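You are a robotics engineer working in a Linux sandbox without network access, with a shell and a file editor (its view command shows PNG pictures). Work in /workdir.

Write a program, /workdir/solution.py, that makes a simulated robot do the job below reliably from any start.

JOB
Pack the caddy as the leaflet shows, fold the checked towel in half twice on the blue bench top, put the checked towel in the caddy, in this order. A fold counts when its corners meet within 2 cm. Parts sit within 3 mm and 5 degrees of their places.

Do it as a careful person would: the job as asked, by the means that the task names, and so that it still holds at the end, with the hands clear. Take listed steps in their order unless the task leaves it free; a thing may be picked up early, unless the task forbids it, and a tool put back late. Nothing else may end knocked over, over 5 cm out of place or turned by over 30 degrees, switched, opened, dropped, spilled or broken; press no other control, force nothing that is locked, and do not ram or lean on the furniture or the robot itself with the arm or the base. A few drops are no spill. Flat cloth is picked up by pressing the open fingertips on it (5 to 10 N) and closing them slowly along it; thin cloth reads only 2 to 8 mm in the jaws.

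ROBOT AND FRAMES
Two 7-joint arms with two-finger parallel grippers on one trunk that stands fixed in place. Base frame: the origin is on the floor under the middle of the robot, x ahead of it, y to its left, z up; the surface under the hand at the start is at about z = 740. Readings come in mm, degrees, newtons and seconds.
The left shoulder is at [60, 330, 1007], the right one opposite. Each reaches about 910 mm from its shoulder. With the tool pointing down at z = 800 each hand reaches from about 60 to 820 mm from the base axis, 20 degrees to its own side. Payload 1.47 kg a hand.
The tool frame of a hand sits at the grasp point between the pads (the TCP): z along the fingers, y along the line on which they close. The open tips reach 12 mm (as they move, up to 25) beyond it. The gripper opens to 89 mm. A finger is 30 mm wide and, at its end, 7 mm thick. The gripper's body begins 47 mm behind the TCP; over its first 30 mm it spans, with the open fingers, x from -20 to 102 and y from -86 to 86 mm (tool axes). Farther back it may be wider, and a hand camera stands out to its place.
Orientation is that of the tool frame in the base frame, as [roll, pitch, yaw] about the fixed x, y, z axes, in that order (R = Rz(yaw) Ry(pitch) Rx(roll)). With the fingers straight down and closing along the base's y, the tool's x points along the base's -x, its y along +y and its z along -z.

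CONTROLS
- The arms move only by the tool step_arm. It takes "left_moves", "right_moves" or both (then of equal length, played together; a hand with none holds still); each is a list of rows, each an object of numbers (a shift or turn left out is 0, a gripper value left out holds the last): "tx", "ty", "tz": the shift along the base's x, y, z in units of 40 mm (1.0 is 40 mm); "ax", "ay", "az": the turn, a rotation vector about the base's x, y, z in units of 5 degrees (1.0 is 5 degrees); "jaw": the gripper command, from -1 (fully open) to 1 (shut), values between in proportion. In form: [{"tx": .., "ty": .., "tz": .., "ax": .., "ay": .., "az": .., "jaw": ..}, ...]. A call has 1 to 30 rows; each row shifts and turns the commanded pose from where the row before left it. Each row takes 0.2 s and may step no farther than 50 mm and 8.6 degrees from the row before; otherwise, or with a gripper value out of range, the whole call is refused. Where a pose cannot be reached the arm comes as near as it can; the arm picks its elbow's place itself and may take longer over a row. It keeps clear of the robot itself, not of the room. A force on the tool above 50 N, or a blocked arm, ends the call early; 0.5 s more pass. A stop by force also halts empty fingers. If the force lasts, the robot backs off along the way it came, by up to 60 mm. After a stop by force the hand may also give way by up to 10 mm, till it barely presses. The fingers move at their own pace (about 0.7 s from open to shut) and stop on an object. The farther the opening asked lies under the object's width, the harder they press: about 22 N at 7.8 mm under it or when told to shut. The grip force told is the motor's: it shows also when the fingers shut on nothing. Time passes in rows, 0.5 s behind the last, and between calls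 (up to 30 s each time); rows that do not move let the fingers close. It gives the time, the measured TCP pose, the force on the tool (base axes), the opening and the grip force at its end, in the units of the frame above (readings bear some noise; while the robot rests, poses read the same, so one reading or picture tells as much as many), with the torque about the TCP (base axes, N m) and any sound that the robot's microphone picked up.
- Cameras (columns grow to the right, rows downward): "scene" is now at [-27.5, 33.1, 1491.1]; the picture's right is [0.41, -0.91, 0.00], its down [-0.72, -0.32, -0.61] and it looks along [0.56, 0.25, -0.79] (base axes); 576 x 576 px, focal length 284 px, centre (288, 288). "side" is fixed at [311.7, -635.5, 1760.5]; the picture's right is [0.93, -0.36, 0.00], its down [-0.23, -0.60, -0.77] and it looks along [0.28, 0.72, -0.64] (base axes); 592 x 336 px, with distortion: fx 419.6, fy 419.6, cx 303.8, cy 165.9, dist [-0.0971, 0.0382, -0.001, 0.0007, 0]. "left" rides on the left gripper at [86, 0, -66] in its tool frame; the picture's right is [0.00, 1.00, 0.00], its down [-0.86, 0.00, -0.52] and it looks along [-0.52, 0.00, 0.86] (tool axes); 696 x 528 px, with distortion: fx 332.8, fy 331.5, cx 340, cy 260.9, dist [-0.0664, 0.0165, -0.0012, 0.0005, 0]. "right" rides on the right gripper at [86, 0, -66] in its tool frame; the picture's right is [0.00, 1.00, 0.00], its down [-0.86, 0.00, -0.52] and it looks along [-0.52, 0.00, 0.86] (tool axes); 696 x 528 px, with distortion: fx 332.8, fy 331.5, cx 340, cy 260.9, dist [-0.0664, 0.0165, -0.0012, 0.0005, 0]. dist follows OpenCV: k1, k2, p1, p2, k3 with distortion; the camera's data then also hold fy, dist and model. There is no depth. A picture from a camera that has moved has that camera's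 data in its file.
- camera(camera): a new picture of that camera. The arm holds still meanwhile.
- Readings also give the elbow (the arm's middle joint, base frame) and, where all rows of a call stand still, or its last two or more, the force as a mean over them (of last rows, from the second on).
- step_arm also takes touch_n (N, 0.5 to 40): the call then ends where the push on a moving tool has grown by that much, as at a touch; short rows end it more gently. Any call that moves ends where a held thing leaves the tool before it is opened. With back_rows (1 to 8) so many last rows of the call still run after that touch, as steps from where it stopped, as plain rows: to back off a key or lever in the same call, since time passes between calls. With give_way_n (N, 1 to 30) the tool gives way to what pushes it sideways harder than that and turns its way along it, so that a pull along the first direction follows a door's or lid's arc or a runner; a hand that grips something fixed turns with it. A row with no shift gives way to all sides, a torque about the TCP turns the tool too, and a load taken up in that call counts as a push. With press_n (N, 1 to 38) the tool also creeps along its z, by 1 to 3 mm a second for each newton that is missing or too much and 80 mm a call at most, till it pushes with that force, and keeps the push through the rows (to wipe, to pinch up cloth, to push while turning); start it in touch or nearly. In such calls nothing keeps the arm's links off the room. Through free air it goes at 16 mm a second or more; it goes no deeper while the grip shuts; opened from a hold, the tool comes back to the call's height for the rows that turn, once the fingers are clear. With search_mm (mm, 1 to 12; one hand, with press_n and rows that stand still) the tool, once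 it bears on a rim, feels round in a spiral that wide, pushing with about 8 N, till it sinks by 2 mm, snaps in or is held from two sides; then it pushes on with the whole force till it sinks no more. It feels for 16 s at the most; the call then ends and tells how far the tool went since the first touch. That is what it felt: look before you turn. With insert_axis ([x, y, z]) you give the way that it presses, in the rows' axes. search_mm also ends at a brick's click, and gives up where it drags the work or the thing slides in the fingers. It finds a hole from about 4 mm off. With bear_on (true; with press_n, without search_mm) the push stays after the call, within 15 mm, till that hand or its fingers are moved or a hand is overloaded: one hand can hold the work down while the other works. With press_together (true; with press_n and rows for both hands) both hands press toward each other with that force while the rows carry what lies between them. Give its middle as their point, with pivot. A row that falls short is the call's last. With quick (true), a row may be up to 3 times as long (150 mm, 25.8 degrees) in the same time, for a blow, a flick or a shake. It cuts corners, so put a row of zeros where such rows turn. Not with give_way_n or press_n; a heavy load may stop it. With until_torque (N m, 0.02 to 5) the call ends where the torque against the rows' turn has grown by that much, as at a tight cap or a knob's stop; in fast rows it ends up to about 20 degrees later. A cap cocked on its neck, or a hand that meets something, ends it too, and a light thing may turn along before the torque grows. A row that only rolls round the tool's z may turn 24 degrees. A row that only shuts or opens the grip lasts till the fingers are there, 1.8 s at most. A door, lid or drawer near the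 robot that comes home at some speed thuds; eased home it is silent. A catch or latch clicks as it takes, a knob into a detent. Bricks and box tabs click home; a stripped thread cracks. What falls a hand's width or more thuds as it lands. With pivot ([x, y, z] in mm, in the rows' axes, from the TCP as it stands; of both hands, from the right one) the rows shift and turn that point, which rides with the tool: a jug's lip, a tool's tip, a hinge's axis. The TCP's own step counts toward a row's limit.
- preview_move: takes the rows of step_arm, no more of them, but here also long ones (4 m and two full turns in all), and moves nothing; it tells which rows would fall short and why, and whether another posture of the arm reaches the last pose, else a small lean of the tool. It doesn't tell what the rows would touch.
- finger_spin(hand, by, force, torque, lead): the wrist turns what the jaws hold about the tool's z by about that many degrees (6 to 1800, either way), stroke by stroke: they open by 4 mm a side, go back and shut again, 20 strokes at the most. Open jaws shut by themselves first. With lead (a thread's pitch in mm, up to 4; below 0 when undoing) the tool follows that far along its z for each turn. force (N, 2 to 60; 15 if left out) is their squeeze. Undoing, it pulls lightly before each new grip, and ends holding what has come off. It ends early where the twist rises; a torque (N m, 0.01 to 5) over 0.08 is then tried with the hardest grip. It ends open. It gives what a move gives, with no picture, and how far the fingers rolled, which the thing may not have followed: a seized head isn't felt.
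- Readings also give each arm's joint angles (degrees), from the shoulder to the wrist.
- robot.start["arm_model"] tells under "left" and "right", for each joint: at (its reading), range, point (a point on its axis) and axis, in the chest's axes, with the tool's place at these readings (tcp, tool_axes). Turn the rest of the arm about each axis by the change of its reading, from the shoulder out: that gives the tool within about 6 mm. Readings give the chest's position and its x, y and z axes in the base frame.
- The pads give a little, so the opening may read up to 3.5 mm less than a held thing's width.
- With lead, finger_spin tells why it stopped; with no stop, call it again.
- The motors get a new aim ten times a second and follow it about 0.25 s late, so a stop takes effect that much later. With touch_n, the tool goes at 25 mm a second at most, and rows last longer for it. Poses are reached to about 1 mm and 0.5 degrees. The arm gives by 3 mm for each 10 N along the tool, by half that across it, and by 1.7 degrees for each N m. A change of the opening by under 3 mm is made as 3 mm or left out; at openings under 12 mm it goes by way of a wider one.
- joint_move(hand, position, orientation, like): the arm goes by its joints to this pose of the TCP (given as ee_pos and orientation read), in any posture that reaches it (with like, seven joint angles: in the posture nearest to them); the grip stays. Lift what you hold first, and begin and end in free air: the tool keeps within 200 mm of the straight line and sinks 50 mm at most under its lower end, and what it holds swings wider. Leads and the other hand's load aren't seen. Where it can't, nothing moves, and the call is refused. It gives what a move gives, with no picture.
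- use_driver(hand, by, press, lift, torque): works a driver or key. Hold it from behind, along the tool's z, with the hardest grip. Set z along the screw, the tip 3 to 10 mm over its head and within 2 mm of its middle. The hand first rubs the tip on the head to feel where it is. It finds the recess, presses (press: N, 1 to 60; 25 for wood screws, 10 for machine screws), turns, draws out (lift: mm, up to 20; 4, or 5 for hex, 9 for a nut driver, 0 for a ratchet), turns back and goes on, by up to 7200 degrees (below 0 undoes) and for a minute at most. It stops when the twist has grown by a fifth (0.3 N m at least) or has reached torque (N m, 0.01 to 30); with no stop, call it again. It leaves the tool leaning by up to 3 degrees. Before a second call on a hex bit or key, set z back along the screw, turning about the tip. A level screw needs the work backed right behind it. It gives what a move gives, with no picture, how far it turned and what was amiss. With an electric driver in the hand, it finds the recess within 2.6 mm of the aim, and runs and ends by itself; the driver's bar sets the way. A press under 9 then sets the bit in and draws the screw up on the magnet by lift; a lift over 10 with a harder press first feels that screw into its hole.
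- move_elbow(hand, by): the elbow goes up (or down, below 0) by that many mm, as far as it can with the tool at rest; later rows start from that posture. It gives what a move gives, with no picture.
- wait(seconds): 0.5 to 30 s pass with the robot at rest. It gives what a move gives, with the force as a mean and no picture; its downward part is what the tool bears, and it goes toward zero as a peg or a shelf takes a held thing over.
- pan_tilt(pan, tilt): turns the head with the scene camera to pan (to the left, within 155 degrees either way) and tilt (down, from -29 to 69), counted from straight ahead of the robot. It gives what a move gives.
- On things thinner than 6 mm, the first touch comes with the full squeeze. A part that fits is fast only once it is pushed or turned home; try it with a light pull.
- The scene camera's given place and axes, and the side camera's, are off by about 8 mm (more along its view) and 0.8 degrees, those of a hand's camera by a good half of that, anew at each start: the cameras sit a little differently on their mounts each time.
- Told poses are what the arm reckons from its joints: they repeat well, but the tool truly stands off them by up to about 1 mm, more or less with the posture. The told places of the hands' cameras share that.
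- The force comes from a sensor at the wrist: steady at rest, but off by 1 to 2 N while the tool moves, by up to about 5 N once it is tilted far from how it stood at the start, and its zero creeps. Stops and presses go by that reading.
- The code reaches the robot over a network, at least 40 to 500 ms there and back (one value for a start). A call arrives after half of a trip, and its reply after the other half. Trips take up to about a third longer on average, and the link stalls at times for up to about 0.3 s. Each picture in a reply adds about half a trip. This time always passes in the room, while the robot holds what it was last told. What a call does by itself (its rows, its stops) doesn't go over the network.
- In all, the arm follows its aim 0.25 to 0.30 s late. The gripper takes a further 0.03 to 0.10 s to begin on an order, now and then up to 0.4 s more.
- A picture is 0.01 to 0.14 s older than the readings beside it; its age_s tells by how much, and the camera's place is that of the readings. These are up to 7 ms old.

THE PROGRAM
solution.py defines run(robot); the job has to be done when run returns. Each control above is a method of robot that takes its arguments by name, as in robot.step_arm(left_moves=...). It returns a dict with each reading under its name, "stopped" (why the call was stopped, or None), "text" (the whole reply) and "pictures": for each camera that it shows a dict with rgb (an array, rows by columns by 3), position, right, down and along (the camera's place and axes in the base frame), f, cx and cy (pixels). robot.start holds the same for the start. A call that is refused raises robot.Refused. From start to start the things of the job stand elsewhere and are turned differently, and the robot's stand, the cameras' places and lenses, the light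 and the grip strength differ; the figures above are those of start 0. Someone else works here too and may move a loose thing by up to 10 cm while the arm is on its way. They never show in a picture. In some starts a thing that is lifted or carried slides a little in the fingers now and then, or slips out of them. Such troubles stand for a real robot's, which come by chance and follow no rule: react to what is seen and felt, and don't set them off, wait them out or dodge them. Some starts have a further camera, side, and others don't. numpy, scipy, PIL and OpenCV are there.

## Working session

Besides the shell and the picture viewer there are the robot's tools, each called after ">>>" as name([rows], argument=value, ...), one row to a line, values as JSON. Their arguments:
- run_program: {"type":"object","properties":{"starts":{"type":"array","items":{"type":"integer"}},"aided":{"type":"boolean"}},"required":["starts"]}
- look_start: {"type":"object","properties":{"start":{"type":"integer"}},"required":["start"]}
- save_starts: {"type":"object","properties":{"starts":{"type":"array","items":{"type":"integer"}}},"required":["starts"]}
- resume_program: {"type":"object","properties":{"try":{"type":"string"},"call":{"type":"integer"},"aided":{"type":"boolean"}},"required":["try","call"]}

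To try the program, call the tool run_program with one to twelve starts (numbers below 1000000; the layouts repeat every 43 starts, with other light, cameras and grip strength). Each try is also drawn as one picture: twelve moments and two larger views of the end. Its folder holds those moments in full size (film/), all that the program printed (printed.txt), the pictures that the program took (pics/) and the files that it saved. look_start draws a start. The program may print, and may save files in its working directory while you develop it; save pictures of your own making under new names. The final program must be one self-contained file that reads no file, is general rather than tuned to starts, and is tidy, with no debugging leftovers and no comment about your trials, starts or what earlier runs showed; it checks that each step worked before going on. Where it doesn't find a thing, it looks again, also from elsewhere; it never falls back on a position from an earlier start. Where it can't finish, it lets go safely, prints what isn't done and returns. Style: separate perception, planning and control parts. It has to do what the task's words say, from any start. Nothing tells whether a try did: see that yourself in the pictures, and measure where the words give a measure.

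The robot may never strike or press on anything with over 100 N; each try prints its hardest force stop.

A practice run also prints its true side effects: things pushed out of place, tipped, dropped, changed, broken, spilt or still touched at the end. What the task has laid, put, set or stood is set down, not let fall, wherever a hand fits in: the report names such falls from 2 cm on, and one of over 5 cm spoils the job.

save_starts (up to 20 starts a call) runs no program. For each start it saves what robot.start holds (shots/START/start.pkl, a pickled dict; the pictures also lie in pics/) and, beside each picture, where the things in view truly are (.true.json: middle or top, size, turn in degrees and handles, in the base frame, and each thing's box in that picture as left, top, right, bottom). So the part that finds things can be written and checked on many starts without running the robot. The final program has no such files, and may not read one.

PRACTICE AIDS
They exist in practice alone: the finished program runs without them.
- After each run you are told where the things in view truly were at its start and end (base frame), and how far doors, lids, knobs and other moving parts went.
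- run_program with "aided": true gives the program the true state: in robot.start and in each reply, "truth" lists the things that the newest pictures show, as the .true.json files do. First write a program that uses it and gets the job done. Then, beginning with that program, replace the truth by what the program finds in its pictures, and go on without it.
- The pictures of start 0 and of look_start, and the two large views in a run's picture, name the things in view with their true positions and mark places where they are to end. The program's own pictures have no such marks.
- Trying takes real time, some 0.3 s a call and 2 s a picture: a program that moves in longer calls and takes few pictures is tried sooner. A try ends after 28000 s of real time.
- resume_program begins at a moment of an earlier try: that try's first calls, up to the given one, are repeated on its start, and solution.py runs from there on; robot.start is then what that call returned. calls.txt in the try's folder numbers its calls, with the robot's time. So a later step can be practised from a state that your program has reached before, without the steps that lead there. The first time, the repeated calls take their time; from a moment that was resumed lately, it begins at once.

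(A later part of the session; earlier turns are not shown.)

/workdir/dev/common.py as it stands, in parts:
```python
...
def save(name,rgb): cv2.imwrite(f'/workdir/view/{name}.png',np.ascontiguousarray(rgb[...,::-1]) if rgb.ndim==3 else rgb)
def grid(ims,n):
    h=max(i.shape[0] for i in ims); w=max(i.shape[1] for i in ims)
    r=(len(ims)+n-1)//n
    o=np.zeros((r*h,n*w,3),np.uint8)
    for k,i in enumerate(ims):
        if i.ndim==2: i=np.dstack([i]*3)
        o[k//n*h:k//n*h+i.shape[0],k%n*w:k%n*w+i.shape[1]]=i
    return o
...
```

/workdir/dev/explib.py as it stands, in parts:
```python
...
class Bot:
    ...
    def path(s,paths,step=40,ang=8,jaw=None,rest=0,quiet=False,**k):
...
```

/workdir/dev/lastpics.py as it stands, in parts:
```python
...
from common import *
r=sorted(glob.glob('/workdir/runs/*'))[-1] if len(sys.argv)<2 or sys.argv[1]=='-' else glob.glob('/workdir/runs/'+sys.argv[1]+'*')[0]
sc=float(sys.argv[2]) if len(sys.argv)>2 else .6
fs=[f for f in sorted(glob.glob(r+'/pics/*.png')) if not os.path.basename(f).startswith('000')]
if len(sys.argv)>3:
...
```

>>> run_program(starts=[33,76,119,162,205,248,291,334], aided=true)

```text
start 33: the program ran to its end; ended at 38 s after 18 calls; force stops 0; side effects: none; picture: runs/008_start33/film.png
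truly, at the start (base frame, mm): wooden caddy middle [496.0, 670.0, 861.0], turned 76.0 degrees; oil bottle middle [435.0, 460.0, 890.0], turned -73.0 degrees; tape roll middle [653.0, 224.0, 844.0], turned -108.0 degrees; round capacitor middle [722.0, 49.0, 869.0], turned 127.0 degrees; pocket torch middle [586.0, 457.0, 890.0], turned -32.0 degrees; grease tin middle [653.0, 336.0, 858.0], turned 79.0 degrees; solder tube middle [657.0, 73.0, 872.0], turned -40.0 degrees; copper wire reel middle [806.0, 133.0, 860.0], turned -126.0 degrees; fuse tube middle [680.0, -75.0, 862.0], turned 43.0 degrees; checked towel middle [454.0, 149.0, 836.0], its own corners [[334.0, -44.0, 836.0], [611.0, -12.0, 836.0], [566.0, 340.0, 836.0], [298.0, 312.0, 836.0]], 100% lying open; blue bench top top [685.0, 395.0, 835.0], turned -90.0 degrees; caddy top [552.0, 656.0, 843.0], turned 76.0 degrees; run capacitor middle [581.0, -278.0, 749.0], turned -82.0 degrees
truly, at the end (base frame, mm): wooden caddy middle [496.0, 670.0, 861.0], turned 76.0 degrees; oil bottle middle [435.0, 460.0, 890.0], turned -73.0 degrees; tape roll middle [653.0, 224.0, 844.0], turned -108.0 degrees; round capacitor middle [722.0, 49.0, 869.0], turned 127.0 degrees; pocket torch middle [586.0, 457.0, 890.0], turned -32.0 degrees; grease tin middle [653.0, 336.0, 858.0], turned 79.0 degrees; solder tube middle [657.0, 73.0, 872.0], turned -40.0 degrees; copper wire reel middle [806.0, 133.0, 860.0], turned -126.0 degrees; fuse tube middle [680.0, -75.0, 862.0], turned 43.0 degrees; checked towel middle [476.0, 124.0, 838.0], its own corners [[502.0, -65.0, 836.0], [598.0, -26.0, 836.0], [556.0, 329.0, 836.0], [302.0, 221.0, 836.0]], 75% lying open; caddy top [552.0, 656.0, 843.0], turned 76.0 degrees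; run capacitor middle [581.0, -278.0, 749.0], turned -82.0 degrees; speed switch middle [660.0, -283.0, 750.0], turned -96.0 degrees; terminal block middle [740.0, -275.0, 749.0], turned -78.0 degrees
(90, 36, 22, 22, 0, 0, 40)
TOWEL [[334.0, -44.0, 836.0], [611.0, -12.0, 836.0], [566.0, 340.0, 836.0], [298.0, 312.0, 836.0]] 846.0 1.0
left t 3.9 [400.0, 380.0, 1099.9, 0.1, 0.1, -0.1] err [0.0, 0.0, -0.1, 0.1, 0.1, -0.1] q [-7, -26, -1, 120, 0, 86, -8] F [-0.4, 0.1, -0.1] w 88.8 0.1
right t 8.0 [350.4, -29.4, 1099.5, -0.1, 0.1, 0.1] err [0.4, 0.6, -0.5, -0.1, 0.1, 0.1] q [14, -13, 27, 108, 6, 84, 41] F [0.2, -0.3, -0.2] w 88.8 0.0
STOP stopped in row 6 (left hand): the force on the tool changed by as much as was asked; the commanded pose now lies on the row's line, as far along as the tool got
STOP stopped in row 8 (right hand): the force on the tool changed by as much as was asked; the commanded pose now lies on the row's line, as far along as the tool got
left t 17.0 [323.3, 292.2, 860.7, 96.3, -0.1, 0.0]  q [-21, -37, 32, 164, 24, 51, 86] F [-1.8, 0.6, 7.8] w 36.5 0.2
right t 17.0 [353.2, -19.6, 860.6, 96.2, -0.2, -0.2]  q [25, 1, 22, 135, -1, 44, -49] F [-0.5, -1.4, 7.9] w 35.9 0.9
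left t 25.4 [323.2, 291.8, 860.7, 96.6, -0.3, -0.4]  q [-20, -38, 31, 165, 24, 51, 86] F [0.1, -0.5, 5.7] w 0.0 5.6
right t 25.4 [353.6, -18.5, 861.0, 96.5, 0.1, -0.5]  q [25, 1, 22, 135, -1, 44, -49] F [-1.6, -0.4, 9.2] w 1.9 16.5
STOP stopped in row 3 (left hand): the held thing left the tool; the commanded pose is now the measured one
TOWEL [[354.0, -39.0, 858.0], [596.0, -27.0, 836.0], [565.0, 329.0, 836.0], [293.0, 295.0, 836.0]] 863.0 0.97
left t 31.2 [520.6, 314.8, 922.7, 96.5, 0.1, 31.0] err [-37.7, -3.7, 52.0, 0.2, 0.1, -9.0] q [-24, 30, 30, 88, -8, 97, 105] F [-0.1, -0.2, 0.2] w 0.0 4.8
right t 31.2 [540.7, 0.5, 928.4, 96.1, -0.2, 29.7] err [-48.8, -5.8, 57.7, -0.2, -0.2, -10.3] q [25, 64, 16, 26, 0, 118, -60] F [0.3, -1.3, 0.9] w 1.9 16.4
TOWEL [[530.0, -19.0, 907.0], [599.0, -26.0, 836.0], [556.0, 329.0, 836.0], [302.0, 221.0, 836.0]] 912.0 0.72
left t 33.2 [520.7, 314.8, 922.6, 96.5, 0.1, 31.0]  q [-24, 30, 30, 88, -8, 97, 105] F [0.1, -0.2, 0.0] w 30.0 0.1
right t 33.2 [541.1, 0.3, 928.1, 96.0, 0.2, 29.8]  q [25, 63, 16, 27, 0, 117, -60] F [0.3, -0.8, 0.4] w 30.5 0.1
TOWEL [[502.0, -65.0, 836.0], [598.0, -26.0, 836.0], [556.0, 329.0, 836.0], [302.0, 221.0, 836.0]] 861.0 0.75
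GAPS [-96. -39.   0.] [-254. -108.    0.]

start 76: the program ran to its end; ended at 52 s after 18 calls; force stops 0; side effects: none; picture: runs/008_start76/film.png
truly, at the start (base frame, mm): wooden caddy middle [496.0, 670.0, 861.0], turned 76.0 degrees; oil bottle middle [435.0, 460.0, 890.0], turned -73.0 degrees; tape roll middle [653.0, 224.0, 844.0], turned -108.0 degrees; round capacitor middle [722.0, 49.0, 869.0], turned 127.0 degrees; pocket torch middle [586.0, 457.0, 890.0], turned -32.0 degrees; grease tin middle [653.0, 336.0, 858.0], turned 79.0 degrees; solder tube middle [657.0, 73.0, 872.0], turned -40.0 degrees; copper wire reel middle [806.0, 133.0, 860.0], turned -126.0 degrees; fuse tube middle [680.0, -75.0, 862.0], turned 43.0 degrees; checked towel middle [454.0, 149.0, 836.0], its own corners [[334.0, -44.0, 836.0], [611.0, -12.0, 836.0], [566.0, 340.0, 836.0], [298.0, 312.0, 836.0]], 100% lying open; blue bench top top [685.0, 395.0, 835.0], turned -90.0 degrees; caddy top [552.0, 656.0, 843.0], turned 76.0 degrees
truly, at the end (base frame, mm): wooden caddy middle [496.0, 670.0, 861.0], turned 76.0 degrees; oil bottle middle [435.0, 460.0, 890.0], turned -73.0 degrees; tape roll middle [653.0, 224.0, 844.0], turned -108.0 degrees; round capacitor middle [722.0, 49.0, 869.0], turned 127.0 degrees; pocket torch middle [586.0, 457.0, 890.0], turned -32.0 degrees; grease tin middle [653.0, 336.0, 858.0], turned 79.0 degrees; solder tube middle [657.0, 73.0, 872.0], turned -40.0 degrees; copper wire reel middle [806.0, 133.0, 860.0], turned -126.0 degrees; fuse tube middle [680.0, -75.0, 862.0], turned 43.0 degrees; checked towel middle [453.0, 149.0, 836.0], its own corners [[335.0, -41.0, 836.0], [608.0, -13.0, 836.0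], [567.0, 340.0, 836.0], [300.0, 310.0, 836.0]], 100% lying open; blue bench top top [685.0, 395.0, 835.0], turned -90.0 degrees; caddy top [552.0, 656.0, 843.0], turned 76.0 degrees; run capacitor middle [581.0, -278.0, 749.0], turned -82.0 degrees; speed switch middle [660.0, -283.0, 750.0], turned -96.0 degrees; terminal block middle [740.0, -275.0, 749.0], turned -78.0 degrees
(90, 20, 10, 20, 0, 0, 0)
TOWEL [[334.0, -44.0, 836.0], [611.0, -12.0, 836.0], [566.0, 340.0, 836.0], [298.0, 312.0, 836.0]] 846.0 1.0
left t 3.9 [400.5, 380.0, 1099.9, 0.1, -0.3, 0.1] err [0.5, 0.0, -0.1, 0.1, -0.3, 0.1] q [-9, -25, 1, 119, 0, 86, -8] F [-0.1, 0.0, 0.0] w 88.8 0.0
right t 8.6 [349.7, -29.7, 1100.4, 0.0, -0.0, 0.2] err [-0.3, 0.3, 0.4, 0.0, -0.0, 0.2] q [14, -14, 28, 107, 6, 84, 40] F [0.0, -0.1, -0.2] w 88.8 0.0
STOP stopped in row 5 (left hand): the force on the tool changed by as much as was asked; the commanded pose now lies on the row's line, as far along as the tool got
STOP stopped in row 5 (right hand): the force on the tool changed by as much as was asked; the commanded pose now lies on the row's line, as far along as the tool got
left t 18.2 [312.0, 293.1, 861.6, 96.1, 0.2, -0.5]  q [-20, -42, 32, 166, 26, 53, 85] F [-0.6, 0.5, 8.1] w 19.6 0.3
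right t 18.2 [342.7, -22.8, 861.5, 96.1, -0.0, -0.8]  q [25, -1, 22, 137, 0, 43, -48] F [-0.4, -1.6, 7.0] w 19.6 0.2
left t 32.7 [311.7, 292.7, 861.2, 95.9, 0.3, -0.4]  q [-20, -42, 32, 166, 26, 53, 85] F [0.0, -0.3, 6.4] w 0.0 21.7
right t 32.7 [342.6, -22.4, 860.9, 96.1, 0.2, -0.5]  q [25, -1, 22, 137, 0, 43, -49] F [0.3, -1.2, 6.1] w 0.0 21.1
STOP stopped in row 3 (left hand): the held thing left the tool; the commanded pose is now the measured one
TOWEL [[335.0, -41.0, 836.0], [608.0, -13.0, 836.0], [567.0, 340.0, 836.0], [300.0, 310.0, 836.0]] 844.0 1.0
left t 41.1 [551.0, 318.6, 873.1, 96.3, 0.2, 0.2] err [0.4, -1.1, 0.1, 0.0, 0.2, 0.2] q [-32, 13, 34, 120, -10, 50, 105] F [0.4, -0.1, 0.4] w 0.0 21.3
right t 41.1 [583.0, 2.8, 873.2, 96.2, 0.1, 0.1] err [0.8, -0.6, 0.2, -0.1, 0.1, 0.1] q [21, 35, 15, 85, -9, 61, -58] F [0.0, 0.0, 0.0] w 0.0 20.9
TOWEL [[335.0, -41.0, 836.0], [608.0, -13.0, 836.0], [567.0, 340.0, 836.0], [300.0, 310.0, 836.0]] 844.0 1.0
left t 44.8 [550.5, 318.8, 872.7, 96.3, 0.2, 0.2]  q [-32, 13, 34, 120, -10, 50, 105] F [0.2, -0.4, 0.0] w 30.0 0.1
right t 44.8 [582.8, 2.6, 873.0, 96.1, -0.0, 0.1]  q [21, 35, 15, 85, -9, 61, -58] F [-0.1, -0.1, -0.2] w 30.0 0.0
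TOWEL [[335.0, -41.0, 836.0], [608.0, -13.0, 836.0], [567.0, 340.0, 836.0], [300.0, 310.0, 836.0]] 844.0 1.0
GAPS [-273.  -28.    0.] [-267.  -30.    0.]

start 119: the program ran to its end; ended at 46 s after 18 calls; force stops 0; side effects: none; picture: runs/008_start119/film.png
truly, at the start (base frame, mm): wooden caddy middle [496.0, 670.0, 861.0], turned 76.0 degrees; oil bottle middle [435.0, 460.0, 890.0], turned -73.0 degrees; tape roll middle [653.0, 224.0, 844.0], turned -108.0 degrees; round capacitor middle [722.0, 49.0, 869.0], turned 127.0 degrees; pocket torch middle [586.0, 457.0, 890.0], turned -32.0 degrees; grease tin middle [653.0, 336.0, 858.0], turned 79.0 degrees; solder tube middle [657.0, 73.0, 872.0], turned -40.0 degrees; copper wire reel middle [806.0, 133.0, 860.0], turned -126.0 degrees; fuse tube middle [680.0, -75.0, 862.0], turned 43.0 degrees; checked towel middle [454.0, 149.0, 836.0], its own corners [[334.0, -44.0, 836.0], [611.0, -12.0, 836.0], [566.0, 340.0, 836.0], [298.0, 312.0, 836.0]], 100% lying open; blue bench top top [685.0, 395.0, 835.0], turned -90.0 degrees; caddy top [552.0, 656.0, 843.0], turned 76.0 degrees
truly, at the end (base frame, mm): wooden caddy middle [496.0, 670.0, 861.0], turned 76.0 degrees; oil bottle middle [435.0, 460.0, 890.0], turned -73.0 degrees; tape roll middle [653.0, 224.0, 844.0], turned -108.0 degrees; round capacitor middle [722.0, 49.0, 869.0], turned 127.0 degrees; pocket torch middle [586.0, 457.0, 890.0], turned -32.0 degrees; grease tin middle [653.0, 336.0, 858.0], turned 79.0 degrees; solder tube middle [657.0, 73.0, 872.0], turned -40.0 degrees; copper wire reel middle [806.0, 133.0, 860.0], turned -126.0 degrees; fuse tube middle [680.0, -75.0, 862.0], turned 43.0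 degrees; checked towel middle [451.0, 148.0, 836.0], its own corners [[332.0, -42.0, 836.0], [607.0, -14.0, 836.0], [568.0, 338.0, 836.0], [294.0, 310.0, 836.0]], 100% lying open; blue bench top top [685.0, 395.0, 835.0], turned -90.0 degrees; caddy top [552.0, 656.0, 843.0], turned 76.0 degrees; run capacitor middle [581.0, -278.0, 749.0], turned -82.0 degrees; speed switch middle [660.0, -283.0, 750.0], turned -96.0 degrees; terminal block middle [740.0, -275.0, 749.0], turned -78.0 degrees
(90, 26, 6, 18, 0, 0, 0)
TOWEL [[334.0, -44.0, 836.0], [611.0, -12.0, 836.0], [566.0, 340.0, 836.0], [298.0, 312.0, 836.0]] 846.0 1.0
left t 3.9 [400.4, 379.6, 1100.2, -0.1, -0.0, 0.1] err [0.4, -0.4, 0.2, -0.1, -0.0, 0.1] q [-9, -26, 1, 120, 0, 86, -9] F [-0.3, -0.1, 0.0] w 88.8 0.0
right t 8.6 [350.0, -29.8, 1099.6, 0.2, -0.2, 0.0] err [0.0, 0.2, -0.4, 0.2, -0.2, 0.0] q [15, -13, 27, 107, 6, 85, 40] F [-0.1, 0.5, 0.2] w 88.8 0.0
STOP stopped in row 5 (left hand): the force on the tool changed by as much as was asked; the commanded pose now lies on the row's line, as far along as the tool got
STOP stopped in row 8 (right hand): the force on the tool changed by as much as was asked; the commanded pose now lies on the row's line, as far along as the tool got
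left t 18.1 [308.0, 295.5, 861.0, 96.3, -0.1, -0.8]  q [-20, -43, 32, 168, 26, 53, 84] F [-0.2, 1.1, 7.3] w 26.0 0.0
right t 18.1 [339.3, -25.5, 860.2, 95.9, 0.2, -0.4]  q [27, -2, 21, 138, 1, 43, -49] F [-0.2, -1.3, 6.9] w 26.0 0.5
left t 27.8 [307.8, 294.8, 861.2, 96.5, -0.1, -0.4]  q [-20, -43, 32, 167, 26, 54, 84] F [-0.6, -0.3, 6.4] w 1.5 0.0
right t 27.8 [339.3, -24.9, 860.5, 96.3, 0.2, -0.3]  q [27, -2, 21, 138, 1, 43, -49] F [-1.2, -0.2, 7.4] w 1.5 0.0
TOWEL [[332.0, -42.0, 836.0], [607.0, -14.0, 836.0], [568.0, 338.0, 836.0], [294.0, 310.0, 836.0]] 841.0 1.0
left t 36.3 [550.3, 321.2, 872.9, 96.5, -0.2, 0.3] err [0.1, -0.5, -0.3, 0.2, -0.2, 0.3] q [-32, 13, 34, 120, -9, 50, 104] F [-0.3, -0.2, 0.1] w 0.0 22.8
right t 36.3 [582.4, 0.6, 873.1, 96.3, -0.1, 0.2] err [0.1, -0.8, -0.1, 0.0, -0.1, 0.2] q [22, 35, 13, 85, -8, 61, -59] F [-0.3, 0.4, 0.3] w 0.0 22.6
TOWEL [[332.0, -42.0, 836.0], [607.0, -14.0, 836.0], [568.0, 338.0, 836.0], [294.0, 310.0, 836.0]] 841.0 1.0
left t 39.5 [550.1, 321.2, 873.0, 96.5, -0.2, 0.3]  q [-32, 13, 34, 120, -9, 50, 104] F [-0.3, 0.0, 0.2] w 30.0 0.1
right t 39.5 [582.0, 0.6, 873.1, 96.3, -0.1, 0.2]  q [22, 34, 13, 86, -8, 61, -59] F [-0.4, 0.1, 0.2] w 30.0 0.0
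TOWEL [[332.0, -42.0, 836.0], [607.0, -14.0, 836.0], [568.0, 338.0, 836.0], [294.0, 310.0, 836.0]] 841.0 1.0
GAPS [-275.  -28.    0.] [-274.  -28.    0.]

start 162: the program ran to its end; ended at 38 s after 18 calls; force stops 0; side effects: none; picture: runs/008_start162/film.png
truly, at the start (base frame, mm): wooden caddy middle [496.0, 670.0, 861.0], turned 76.0 degrees; oil bottle middle [435.0, 460.0, 890.0], turned -73.0 degrees; tape roll middle [653.0, 224.0, 844.0], turned -108.0 degrees; round capacitor middle [722.0, 49.0, 869.0], turned 127.0 degrees; pocket torch middle [586.0, 457.0, 890.0], turned -32.0 degrees; grease tin middle [653.0, 336.0, 858.0], turned 79.0 degrees; solder tube middle [657.0, 73.0, 872.0], turned -40.0 degrees; copper wire reel middle [806.0, 133.0, 860.0], turned -126.0 degrees; fuse tube middle [680.0, -75.0, 862.0], turned 43.0 degrees; checked towel middle [454.0, 149.0, 836.0], its own corners [[334.0, -44.0, 836.0], [611.0, -12.0, 836.0], [566.0, 340.0, 836.0], [298.0, 312.0, 836.0]], 100% lying open; blue bench top top [685.0, 395.0, 835.0], turned -90.0 degrees; caddy top [552.0, 656.0, 843.0], turned 76.0 degrees
truly, at the end (base frame, mm): wooden caddy middle [496.0, 670.0, 861.0], turned 76.0 degrees; oil bottle middle [435.0, 460.0, 890.0], turned -73.0 degrees; tape roll middle [653.0, 224.0, 844.0], turned -108.0 degrees; round capacitor middle [722.0, 49.0, 869.0], turned 127.0 degrees; pocket torch middle [586.0, 457.0, 890.0], turned -32.0 degrees; grease tin middle [653.0, 336.0, 858.0], turned 79.0 degrees; solder tube middle [657.0, 73.0, 872.0], turned -40.0 degrees; copper wire reel middle [806.0, 133.0, 860.0], turned -126.0 degrees; fuse tube middle [680.0, -75.0, 862.0], turned 43.0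 degrees; checked towel middle [511.0, 185.0, 840.0], its own corners [[352.0, 91.0, 836.0], [587.0, 0.0, 836.0], [585.0, 354.0, 836.0], [580.0, 331.0, 839.0]], 59% lying open; blue bench top top [685.0, 395.0, 835.0], turned -90.0 degrees; caddy top [552.0, 656.0, 843.0], turned 76.0 degrees; run capacitor middle [581.0, -278.0, 749.0], turned -82.0 degrees; speed switch middle [660.0, -283.0, 750.0], turned -96.0 degrees; terminal block middle [740.0, -275.0, 749.0], turned -78.0 degrees
(0, 36, 8, 22, 0, 0, 0)
TOWEL [[334.0, -44.0, 836.0], [611.0, -12.0, 836.0], [566.0, 340.0, 836.0], [298.0, 312.0, 836.0]] 846.0 1.0
left t 3.9 [400.3, 380.2, 1099.7, 0.0, -0.1, -0.1] err [0.3, 0.2, -0.3, 0.0, -0.1, -0.1] q [-8, -26, 0, 120, 0, 86, -8] F [-0.1, 0.1, -0.2] w 88.9 0.2
right t 6.9 [350.2, -29.2, 1100.5, -0.0, -0.2, -0.1] err [0.2, 0.8, 0.5, -0.0, -0.2, -0.1] q [13, -13, 29, 107, 6, 85, 40] F [-0.1, -0.1, 0.3] w 88.9 0.0
STOP stopped in row 7 (left hand): the force on the tool changed by as much as was asked; the commanded pose now lies on the row's line, as far along as the tool got
STOP stopped in row 7 (right hand): the force on the tool changed by as much as was asked; the commanded pose now lies on the row's line, as far along as the tool got
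left t 14.8 [309.2, 290.0, 861.2, 6.6, 0.3, -0.2]  q [-2, -38, 13, 168, 10, 50, 8] F [-2.2, 0.8, 8.2] w 36.1 0.5
right t 14.8 [339.6, -21.2, 861.3, 6.3, 0.3, 0.3]  q [15, -2, 33, 138, 1, 43, 41] F [-0.3, -0.8, 6.3] w 36.1 0.2
left t 22.9 [310.0, 289.6, 861.1, 6.5, 0.3, -0.1]  q [-2, -38, 13, 168, 10, 50, 8] F [-1.0, -0.4, 8.2] w 2.0 11.7
right t 22.9 [340.1, -20.0, 861.2, 6.4, 0.1, 0.3]  q [15, -1, 33, 137, 1, 44, 41] F [-1.8, 0.1, 7.6] w 0.9 0.6
TOWEL [[329.0, -31.0, 836.0], [604.0, -3.0, 836.0], [564.0, 347.0, 836.0], [328.0, 303.0, 839.0]] 875.0 0.98
left t 30.5 [561.2, 318.6, 872.4, 6.5, -0.1, 0.0] err [1.1, -0.1, -1.3, 0.2, -0.1, 0.0] q [-8, 13, 10, 118, -3, 50, 10] F [0.0, 0.1, 0.1] w 2.0 10.9
right t 30.5 [592.3, 8.0, 874.0, 5.9, -0.1, 0.2] err [1.0, 1.5, 0.3, -0.4, -0.1, 0.2] q [16, 38, 22, 81, -15, 63, 35] F [0.5, 0.4, 0.5] w 0.4 0.1
TOWEL [[352.0, 91.0, 836.0], [587.0, 0.0, 836.0], [585.0, 354.0, 836.0], [580.0, 332.0, 839.0]] 861.0 0.59
left t 33.3 [560.9, 318.6, 872.7, 6.0, -0.0, 0.0]  q [-8, 12, 10, 118, -3, 50, 9] F [0.0, 0.1, -0.3] w 29.9 0.0
right t 33.3 [591.9, 7.8, 873.9, 5.9, -0.1, 0.2]  q [16, 38, 22, 82, -15, 63, 35] F [0.0, 0.1, 0.2] w 29.9 0.1
TOWEL [[352.0, 91.0, 836.0], [587.0, 0.0, 836.0], [585.0, 354.0, 836.0], [580.0, 331.0, 839.0]] 862.0 0.59
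GAPS [-235.   91.    0.] [ -5. -23.   3.]

start 205: the program ran to its end; ended at 34 s after 18 calls; force stops 0; side effects: none; picture: runs/008_start205/film.png
truly, at the start (base frame, mm): wooden caddy middle [496.0, 670.0, 861.0], turned 76.0 degrees; oil bottle middle [435.0, 460.0, 890.0], turned -73.0 degrees; tape roll middle [653.0, 224.0, 844.0], turned -108.0 degrees; round capacitor middle [722.0, 49.0, 869.0], turned 127.0 degrees; pocket torch middle [586.0, 457.0, 890.0], turned -32.0 degrees; grease tin middle [653.0, 336.0, 858.0], turned 79.0 degrees; solder tube middle [657.0, 73.0, 872.0], turned -40.0 degrees; copper wire reel middle [806.0, 133.0, 860.0], turned -126.0 degrees; fuse tube middle [680.0, -75.0, 862.0], turned 43.0 degrees; checked towel middle [454.0, 149.0, 836.0], its own corners [[334.0, -44.0, 836.0], [611.0, -12.0, 836.0], [566.0, 340.0, 836.0], [298.0, 312.0, 836.0]], 100% lying open; blue bench top top [685.0, 395.0, 835.0], turned -90.0 degrees; caddy top [552.0, 656.0, 843.0], turned 76.0 degrees
truly, at the end (base frame, mm): wooden caddy middle [496.0, 670.0, 861.0], turned 76.0 degrees; oil bottle middle [435.0, 460.0, 890.0], turned -73.0 degrees; tape roll middle [653.0, 224.0, 844.0], turned -108.0 degrees; round capacitor middle [722.0, 49.0, 869.0], turned 127.0 degrees; pocket torch middle [586.0, 457.0, 890.0], turned -32.0 degrees; grease tin middle [653.0, 336.0, 858.0], turned 79.0 degrees; solder tube middle [657.0, 73.0, 872.0], turned -40.0 degrees; copper wire reel middle [806.0, 133.0, 860.0], turned -126.0 degrees; fuse tube middle [680.0, -75.0, 862.0], turned 43.0 degrees; checked towel middle [512.0, 184.0, 841.0], its own corners [[345.0, 121.0, 836.0], [578.0, -5.0, 836.0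], [564.0, 349.0, 836.0], [553.0, 316.0, 840.0]], 57% lying open; blue bench top top [685.0, 395.0, 835.0], turned -90.0 degrees; caddy top [552.0, 656.0, 843.0], turned 76.0 degrees; run capacitor middle [581.0, -278.0, 749.0], turned -82.0 degrees; speed switch middle [660.0, -283.0, 750.0], turned -96.0 degrees; terminal block middle [740.0, -275.0, 749.0], turned -78.0 degrees
(0, 36, 5, 50, 0, 0, 0)
TOWEL [[334.0, -44.0, 836.0], [611.0, -12.0, 836.0], [566.0, 340.0, 836.0], [298.0, 312.0, 836.0]] 846.0 1.0
left t 3.8 [399.5, 379.8, 1099.9, -0.1, 0.1, -0.1] err [-0.5, -0.2, -0.1, -0.1, 0.1, -0.1] q [-8, -26, 0, 120, 0, 86, -8] F [0.2, 0.2, -0.2] w 88.7 0.1
right t 8.2 [349.8, -29.8, 1099.8, 0.1, 0.2, -0.1] err [-0.2, 0.2, -0.2, 0.1, 0.2, -0.1] q [15, -13, 27, 108, 6, 84, 41] F [0.1, 0.2, -0.1] w 88.7 0.1
STOP stopped in row 6 (left hand): the force on the tool changed by as much as was asked; the commanded pose now lies on the row's line, as far along as the tool got
STOP stopped in row 7 (right hand): the force on the tool changed by as much as was asked; the commanded pose now lies on the row's line, as far along as the tool got
left t 15.7 [311.1, 262.6, 861.0, 6.1, 0.2, 0.0]  q [0, -36, 17, 166, 13, 49, 11] F [-0.9, 0.5, 8.3] w 36.4 0.9
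right t 15.7 [333.7, 6.6, 861.1, 6.2, 0.1, 0.2]  q [18, 2, 33, 134, -2, 44, 46] F [-1.3, -1.1, 8.3] w 36.0 0.1
left t 20.6 [311.3, 262.6, 861.5, 5.8, 0.3, -0.1]  q [0, -36, 17, 166, 13, 49, 11] F [0.4, -2.0, 5.5] w 2.3 23.1
right t 20.6 [333.8, 6.6, 861.0, 6.4, -0.0, 0.1]  q [18, 2, 33, 134, -2, 44, 46] F [-1.5, -0.5, 6.9] w 0.0 16.4
STOP stopped in row 3 (right hand): the held thing left the tool; the commanded pose is now the measured one
TOWEL [[327.0, -30.0, 836.0], [603.0, -4.0, 836.0], [558.0, 348.0, 836.0], [298.0, 279.0, 836.0]] 869.0 0.96
left t 27.8 [562.8, 290.1, 874.1, 6.4, 0.2, -0.1] err [0.1, -0.7, 0.3, 0.1, 0.2, -0.1] q [-8, 13, 13, 117, -4, 50, 14] F [0.2, 0.3, 0.0] w 2.3 23.4
right t 27.8 [587.2, 34.8, 874.3, 6.3, 0.1, 0.1] err [-0.6, 0.6, 0.5, 0.0, 0.1, 0.1] q [20, 40, 22, 78, -15, 65, 37] F [-0.4, -0.3, -0.2] w 0.0 16.8
TOWEL [[345.0, 121.0, 836.0], [578.0, -5.0, 836.0], [564.0, 350.0, 836.0], [552.0, 314.0, 840.0]] 874.0 0.56
left t 30.0 [562.5, 290.1, 874.2, 6.4, 0.2, -0.1]  q [-8, 13, 13, 117, -4, 50, 14] F [0.0, 0.1, -0.1] w 29.5 0.1
right t 30.0 [587.2, 34.4, 874.1, 6.3, 0.1, 0.1]  q [19, 40, 22, 78, -15, 65, 37] F [-0.1, -0.3, -0.1] w 30.1 0.0
TOWEL [[345.0, 121.0, 836.0], [578.0, -5.0, 836.0], [564.0, 349.0, 836.0], [553.0, 316.0, 840.0]] 874.0 0.57
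GAPS [-233.  126.    0.] [-11. -33.   4.]

start 248: the program ran to its end; ended at 37 s after 18 calls; force stops 0; side effects: dustpan was pushed out of place; picture: runs/008_start248/film.png
truly, at the start (base frame, mm): wooden caddy middle [496.0, 670.0, 861.0], turned 76.0 degrees; oil bottle middle [435.0, 459.0, 890.0], turned -73.0 degrees; tape roll middle [653.0, 224.0, 844.0], turned -108.0 degrees; round capacitor middle [722.0, 48.0, 869.0], turned 127.0 degrees; pocket torch middle [586.0, 457.0, 890.0], turned -32.0 degrees; grease tin middle [654.0, 336.0, 858.0], turned 79.0 degrees; solder tube middle [657.0, 73.0, 872.0], turned -40.0 degrees; copper wire reel middle [807.0, 133.0, 860.0], turned -126.0 degrees; fuse tube middle [680.0, -75.0, 862.0], turned 43.0 degrees; checked towel middle [454.0, 149.0, 836.0], its own corners [[334.0, -44.0, 836.0], [611.0, -12.0, 836.0], [566.0, 340.0, 836.0], [298.0, 312.0, 836.0]], 100% lying open; blue bench top top [685.0, 395.0, 835.0], turned -90.0 degrees; caddy top [552.0, 656.0, 843.0], turned 76.0 degrees; open fan base middle [640.0, -490.0, 775.0], turned -90.0 degrees; run capacitor middle [580.0, -278.0, 749.0], turned -82.0 degrees; speed switch middle [660.0, -283.0, 750.0], turned -96.0 degrees; cross screw middle [585.0, -683.0, 760.0], turned 90.0 degrees
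truly, at the end (base frame, mm): wooden caddy middle [496.0, 670.0, 861.0], turned 76.0 degrees; oil bottle middle [435.0, 459.0, 890.0], turned -73.0 degrees; tape roll middle [653.0, 224.0, 844.0], turned -108.0 degrees; round capacitor middle [722.0, 48.0, 869.0], turned 127.0 degrees; pocket torch middle [586.0, 457.0, 890.0], turned -32.0 degrees; grease tin middle [654.0, 336.0, 858.0], turned 79.0 degrees; solder tube middle [657.0, 73.0, 872.0], turned -40.0 degrees; copper wire reel middle [807.0, 133.0, 860.0], turned -126.0 degrees; fuse tube middle [680.0, -75.0, 862.0], turned 43.0 degrees; checked towel middle [453.0, 152.0, 836.0], its own corners [[332.0, -38.0, 836.0], [608.0, -10.0, 836.0], [569.0, 340.0, 836.0], [300.0, 318.0, 836.0]], 100% lying open; blue bench top top [685.0, 395.0, 835.0], turned -90.0 degrees; caddy top [552.0, 656.0, 843.0], turned 76.0 degrees; run capacitor middle [580.0, -278.0, 749.0], turned -82.0 degrees; speed switch middle [660.0, -283.0, 750.0], turned -96.0 degrees; terminal block middle [740.0, -275.0, 749.0], turned -78.0 degrees
(0, 30, 8, 18, 25, -25, 0)
TOWEL [[334.0, -44.0, 836.0], [611.0, -12.0, 836.0], [566.0, 340.0, 836.0], [298.0, 312.0, 836.0]] 846.0 1.0
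left t 3.9 [400.3, 380.2, 1099.9, 0.0, -0.0, 0.0] err [0.3, 0.2, -0.1, 0.0, -0.0, 0.0] q [-9, -26, 0, 120, 0, 86, -9] F [-0.2, 0.1, 0.2] w 88.7 0.1
right t 6.9 [350.4, -30.0, 1100.4, 0.1, -0.0, 0.0] err [0.4, 0.0, 0.4, 0.1, -0.0, 0.0] q [13, -13, 29, 107, 6, 85, 40] F [0.6, -0.1, 0.1] w 88.7 0.0
STOP stopped in row 8 (left hand): the arm was blocked (forearm on something outside); the commanded pose is now the measured one
STOP stopped in row 3 (left hand): the arm was blocked (forearm on something outside); the commanded pose is now the measured one
STOP stopped in row 6 (right hand): the force on the tool changed by as much as was asked; the commanded pose now lies on the row's line, as far along as the tool got
left t 15.6 [301.3, 300.4, 883.2, 6.1, 25.0, 1.3]  q [70, -113, -54, 180, -80, 106, 68] F [-0.2, 0.2, -0.1] w 29.6 0.1
right t 15.6 [330.2, -25.5, 863.8, 6.3, 24.7, 0.0]  q [1, -18, 55, 154, -12, 20, 61] F [-3.9, -2.0, 8.2] w 29.9 1.2
left t 24.2 [312.1, 302.4, 864.3, 6.3, 24.9, 1.3]  q [66, -112, -64, 181, -89, 104, 66] F [-0.2, 0.8, 5.3] w 0.0 19.4
right t 24.2 [330.7, -24.8, 863.6, 6.1, 25.1, 0.1]  q [0, -18, 56, 154, -13, 20, 62] F [-2.3, -1.7, 9.3] w 1.7 0.1
STOP stopped in row 1 (left hand): the arm was blocked (forearm on something outside); the commanded pose is now the measured one
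TOWEL [[334.0, -38.0, 836.0], [608.0, -10.0, 836.0], [569.0, 340.0, 836.0], [300.0, 319.0, 836.0]] 846.0 1.0
left t 30.9 [564.8, 323.8, 898.5, 6.3, -21.6, -0.4] err [-8.9, -0.4, 20.6, 0.0, 3.4, -0.4] q [130, -76, -83, 84, -61, 114, 46] F [0.1, 0.0, -0.2] w 0.0 19.4
right t 30.9 [590.6, 2.9, 906.4, 6.3, -19.8, 0.4] err [-15.1, -1.1, 28.5, 0.0, 5.2, 0.4] q [24, 66, 23, 25, -12, 108, 29] F [0.1, 0.0, -0.1] w 0.0 19.6
TOWEL [[332.0, -38.0, 836.0], [608.0, -10.0, 836.0], [569.0, 340.0, 836.0], [300.0, 318.0, 836.0]] 846.0 1.0
left t 33.4 [564.7, 323.9, 898.7, 6.3, -21.5, -0.4]  q [130, -76, -83, 84, -61, 114, 46] F [0.2, 0.2, -0.3] w 29.9 0.1
right t 33.4 [590.5, 2.9, 906.5, 6.3, -19.9, 0.4]  q [23, 66, 24, 26, -12, 108, 29] F [-0.1, 0.1, -0.2] w 29.9 0.0
TOWEL [[332.0, -38.0, 836.0], [608.0, -10.0, 836.0], [569.0, 340.0, 836.0], [300.0, 318.0, 836.0]] 846.0 1.0
GAPS [-276.  -28.    0.] [-269.  -22.    0.]

start 291: the program ran to its end; ended at 43 s after 18 calls; force stops 0; side effects: none; picture: runs/008_start291/film.png
truly, at the start (base frame, mm): wooden caddy middle [496.0, 670.0, 861.0], turned 76.0 degrees; oil bottle middle [435.0, 459.0, 890.0], turned -73.0 degrees; tape roll middle [653.0, 224.0, 844.0], turned -108.0 degrees; round capacitor middle [722.0, 48.0, 869.0], turned 127.0 degrees; pocket torch middle [586.0, 457.0, 890.0], turned -32.0 degrees; grease tin middle [654.0, 336.0, 858.0], turned 79.0 degrees; solder tube middle [657.0, 73.0, 872.0], turned -40.0 degrees; copper wire reel middle [807.0, 133.0, 860.0], turned -126.0 degrees; fuse tube middle [680.0, -75.0, 862.0], turned 43.0 degrees; checked towel middle [454.0, 149.0, 836.0], its own corners [[334.0, -44.0, 836.0], [611.0, -12.0, 836.0], [566.0, 340.0, 836.0],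 [298.0, 312.0, 836.0]], 100% lying open; blue bench top top [685.0, 395.0, 835.0], turned -90.0 degrees; caddy top [552.0, 656.0, 843.0], turned 76.0 degrees
truly, at the end (base frame, mm): wooden caddy middle [496.0, 670.0, 861.0], turned 76.0 degrees; oil bottle middle [435.0, 459.0, 890.0], turned -73.0 degrees; tape roll middle [653.0, 224.0, 844.0], turned -108.0 degrees; round capacitor middle [722.0, 48.0, 869.0], turned 127.0 degrees; pocket torch middle [586.0, 457.0, 890.0], turned -32.0 degrees; grease tin middle [654.0, 336.0, 858.0], turned 79.0 degrees; solder tube middle [657.0, 73.0, 872.0], turned -40.0 degrees; copper wire reel middle [807.0, 133.0, 860.0], turned -126.0 degrees; fuse tube middle [680.0, -75.0, 862.0], turned 43.0 degrees; checked towel middle [498.0, 185.0, 839.0], its own corners [[342.0, 77.0, 836.0], [576.0, -7.0, 836.0], [611.0, 346.0, 836.0], [550.0, 341.0, 857.0]], 65% lying open; blue bench top top [685.0, 395.0, 835.0], turned -90.0 degrees; caddy top [552.0, 656.0, 843.0], turned 76.0 degrees; run capacitor middle [580.0, -278.0, 749.0], turned -82.0 degrees; speed switch middle [660.0, -283.0, 750.0], turned -96.0 degrees; terminal block middle [740.0, -275.0, 749.0], turned -78.0 degrees
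(45, 36, 14, 14, 0, 0, 0)
TOWEL [[334.0, -44.0, 836.0], [611.0, -12.0, 836.0], [566.0, 340.0, 836.0], [298.0, 312.0, 836.0]] 846.0 1.0
left t 3.8 [400.1, 380.3, 1100.2, 0.1, 0.1, 0.2] err [0.1, 0.3, 0.2, 0.1, 0.1, 0.2] q [-10, -26, 1, 120, 0, 86, -9] F [-0.4, 0.1, 0.1] w 88.8 0.1
right t 8.5 [349.7, -30.2, 1099.7, 0.2, -0.2, -0.2] err [-0.3, -0.2, -0.3, 0.2, -0.2, -0.2] q [16, -13, 26, 107, 6, 85, 41] F [-0.1, 0.6, 0.0] w 88.8 0.1
STOP stopped in row 6 (left hand): the force on the tool changed by as much as was asked; the commanded pose now lies on the row's line, as far along as the tool got
STOP stopped in row 6 (right hand): the force on the tool changed by as much as was asked; the commanded pose now lies on the row's line, as far along as the tool got
left t 17.2 [315.1, 299.2, 860.8, 51.3, -0.1, -0.2]  q [-12, -37, 21, 166, 16, 50, 46] F [-2.3, 0.1, 8.3] w 36.0 1.3
right t 17.2 [346.6, -27.9, 860.8, -39.0, 0.2, 0.3]  q [12, -1, 35, 137, 1, 43, 85] F [-1.3, 0.0, 8.0] w 36.0 1.4
left t 25.6 [315.9, 297.8, 861.1, 51.2, -0.2, -0.4]  q [-12, -37, 21, 166, 17, 50, 45] F [0.5, -3.2, 6.9] w 2.4 6.9
right t 25.6 [347.7, -26.0, 860.9, -38.6, 0.2, 0.4]  q [12, -1, 35, 137, 1, 43, 85] F [-0.4, 2.4, 6.2] w 0.0 22.9
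TOWEL [[329.0, -34.0, 836.0], [600.0, -9.0, 836.0], [564.0, 341.0, 836.0], [311.0, 302.0, 860.0]] 871.0 0.99
left t 33.6 [550.8, 325.8, 872.9, 51.3, 0.1, -0.3] err [0.0, 0.1, 0.0, 0.0, 0.1, -0.3] q [-19, 11, 20, 121, -5, 49, 55] F [-0.4, -0.4, 0.1] w 2.4 6.3
right t 33.6 [583.8, -1.9, 872.3, -39.0, 0.1, 0.0] err [0.1, 0.5, -0.6, -0.3, 0.1, 0.0] q [14, 36, 24, 86, -16, 62, 80] F [-0.2, 0.3, -0.2] w 0.0 22.6
TOWEL [[342.0, 77.0, 836.0], [576.0, -7.0, 836.0], [611.0, 346.0, 836.0], [551.0, 326.0, 848.0]] 860.0 0.64
left t 36.7 [550.6, 325.8, 872.9, 51.3, 0.1, -0.3]  q [-19, 11, 20, 121, -5, 49, 55] F [-0.2, -0.2, 0.0] w 30.0 0.2
right t 36.7 [584.0, -2.1, 872.4, -39.0, 0.1, 0.0]  q [14, 36, 24, 86, -16, 62, 80] F [-0.2, 0.3, -0.1] w 30.0 0.0
TOWEL [[342.0, 77.0, 836.0], [576.0, -7.0, 836.0], [611.0, 346.0, 836.0], [550.0, 341.0, 857.0]] 863.0 0.65
GAPS [-234.   84.    0.] [-61.  -5.  21.]

start 334: the program ran to its end; ended at 51 s after 18 calls; force stops 0; side effects: none; picture: runs/008_start334/film.png
truly, at the start (base frame, mm): wooden caddy middle [496.0, 670.0, 861.0], turned 76.0 degrees; oil bottle middle [435.0, 459.0, 890.0], turned -73.0 degrees; tape roll middle [653.0, 224.0, 844.0], turned -108.0 degrees; round capacitor middle [722.0, 48.0, 869.0], turned 127.0 degrees; pocket torch middle [586.0, 457.0, 890.0], turned -32.0 degrees; grease tin middle [654.0, 336.0, 858.0], turned 79.0 degrees; solder tube middle [657.0, 73.0, 872.0], turned -40.0 degrees; copper wire reel middle [807.0, 133.0, 860.0], turned -126.0 degrees; fuse tube middle [680.0, -75.0, 862.0], turned 43.0 degrees; checked towel middle [454.0, 149.0, 836.0], its own corners [[334.0, -44.0, 836.0], [611.0, -12.0, 836.0], [566.0, 340.0, 836.0], [298.0, 312.0,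 836.0]], 100% lying open; blue bench top top [685.0, 395.0, 835.0], turned -90.0 degrees; caddy top [552.0, 656.0, 843.0], turned 76.0 degrees
truly, at the end (base frame, mm): wooden caddy middle [496.0, 670.0, 861.0], turned 76.0 degrees; oil bottle middle [435.0, 459.0, 890.0], turned -73.0 degrees; tape roll middle [653.0, 224.0, 844.0], turned -108.0 degrees; round capacitor middle [722.0, 48.0, 869.0], turned 127.0 degrees; pocket torch middle [586.0, 457.0, 890.0], turned -32.0 degrees; grease tin middle [654.0, 336.0, 858.0], turned 79.0 degrees; solder tube middle [657.0, 73.0, 872.0], turned -40.0 degrees; copper wire reel middle [807.0, 133.0, 860.0], turned -126.0 degrees; fuse tube middle [680.0, -75.0, 862.0], turned 43.0 degrees; checked towel middle [500.0, 125.0, 842.0], its own corners [[576.0, -26.0, 858.0], [599.0, -17.0, 836.0], [538.0, 333.0, 836.0], [315.0, 169.0, 836.0]], 62% lying open; blue bench top top [685.0, 395.0, 835.0], turned -90.0 degrees; caddy top [552.0, 656.0, 843.0], turned 76.0 degrees; run capacitor middle [580.0, -278.0, 749.0], turned -82.0 degrees; speed switch middle [660.0, -283.0, 750.0], turned -96.0 degrees; terminal block middle [740.0, -275.0, 749.0], turned -78.0 degrees
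(-45, 30, 16, 16, 0, 0, 0)
TOWEL [[334.0, -44.0, 836.0], [611.0, -12.0, 836.0], [566.0, 340.0, 836.0], [298.0, 312.0, 836.0]] 846.0 1.0
left t 3.7 [400.1, 379.8, 1099.7, -0.2, -0.1, 0.3] err [0.1, -0.2, -0.3, -0.2, -0.1, 0.3] q [-8, -26, 0, 120, 0, 86, -8] F [0.3, -0.1, 0.0] w 88.9 0.0
right t 8.3 [350.1, -29.6, 1099.6, 0.1, -0.2, -0.2] err [0.1, 0.4, -0.4, 0.1, -0.2, -0.2] q [16, -13, 26, 107, 6, 85, 41] F [0.0, -0.3, 0.2] w 88.9 0.1
STOP stopped in row 6 (left hand): the force on the tool changed by as much as was asked; the commanded pose now lies on the row's line, as far along as the tool got
STOP stopped in row 6 (right hand): the force on the tool changed by as much as was asked; the commanded pose now lies on the row's line, as far along as the tool got
left t 15.9 [318.0, 297.7, 861.7, -38.6, 0.2, 0.1]  q [6, -35, 2, 166, 2, 48, -33] F [-0.6, -0.8, 7.6] w 29.9 0.8
right t 15.9 [348.2, -25.7, 861.5, 51.2, 0.6, 0.0]  q [22, -1, 24, 137, 1, 43, -5] F [-1.4, -0.5, 7.6] w 29.9 0.2
left t 30.7 [317.9, 297.0, 861.4, -38.5, 0.1, 0.2]  q [6, -35, 2, 166, 1, 48, -32] F [0.2, -0.1, 6.8] w 0.0 22.3
right t 30.7 [348.9, -24.7, 861.2, 51.3, 0.3, -0.1]  q [22, -1, 24, 137, 0, 44, -5] F [0.5, 1.0, 6.5] w 2.2 27.8
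TOWEL [[334.0, -44.0, 869.0], [598.0, -18.0, 836.0], [563.0, 338.0, 836.0], [289.0, 301.0, 836.0]] 869.0 0.96
left t 37.8 [547.5, 323.2, 872.3, -38.5, -0.0, -0.1] err [0.6, -0.1, -0.2, 0.2, -0.0, -0.1] q [3, 10, -2, 121, 1, 49, -38] F [0.1, -0.1, 0.4] w 0.0 22.0
right t 37.8 [579.6, -0.7, 872.1, 51.3, -0.1, -0.1] err [0.2, 0.2, -0.4, 0.0, -0.1, -0.1] q [20, 34, 16, 87, -11, 61, -13] F [0.2, 0.0, 0.3] w 2.2 28.1
TOWEL [[566.0, -17.0, 856.0], [599.0, -17.0, 836.0], [538.0, 332.0, 836.0], [315.0, 169.0, 836.0]] 874.0 0.62
left t 45.0 [547.3, 323.2, 872.4, -38.5, -0.0, -0.1]  q [3, 10, -2, 121, 1, 49, -38] F [-0.1, 0.1, 0.2] w 29.9 0.0
right t 45.0 [579.3, -0.9, 871.8, 51.3, -0.2, 0.0]  q [20, 34, 16, 87, -11, 61, -13] F [0.3, 0.0, 0.0] w 29.5 0.1
TOWEL [[576.0, -26.0, 858.0], [599.0, -17.0, 836.0], [538.0, 333.0, 836.0], [315.0, 169.0, 836.0]] 873.0 0.62
GAPS [-23.  -9.  22.] [-223. -164.    0.]
```

```bash
cd /workdir; cat > dev/multi.py <<'E'
import sys,glob,os
from common import *
n=int(sys.argv[1]); sc=float(sys.argv[2]); sl=slice(*[int(k) if k else None for k in sys.argv[3].split(':')])
ims=[]
for r in sorted(glob.glob('/workdir/runs/*'))[-n:]:
    fs=[f for f in sorted(glob.glob(r+'/pics/*.png')) if not os.path.basename(f).startswith('000')][sl]
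    for f in fs:
        im=cv2.imread(f)[...,::-1]
        if 'scene' in f: im=cv2.resize(im[120:400,130:460],None,fx=1.5,fy=1.5,interpolation=cv2.INTER_CUBIC)
        else: im=im[60:480,100:600]
        im=cv2.resize(im,None,fx=sc,fy=sc,interpolation=cv2.INTER_AREA); cv2.putText(im,r.split('/')[-1]+' '+os.path.basename(f)[:-4],(3,12),0,.4,(0,255,0)); ims.append(im)
save('a',grid(ims,int(sys.argv[4]) if len(sys.argv)>4 else len(fs)))
E
cd dev; python3 multi.py 8 .55 :
```

```text
(no output)
```

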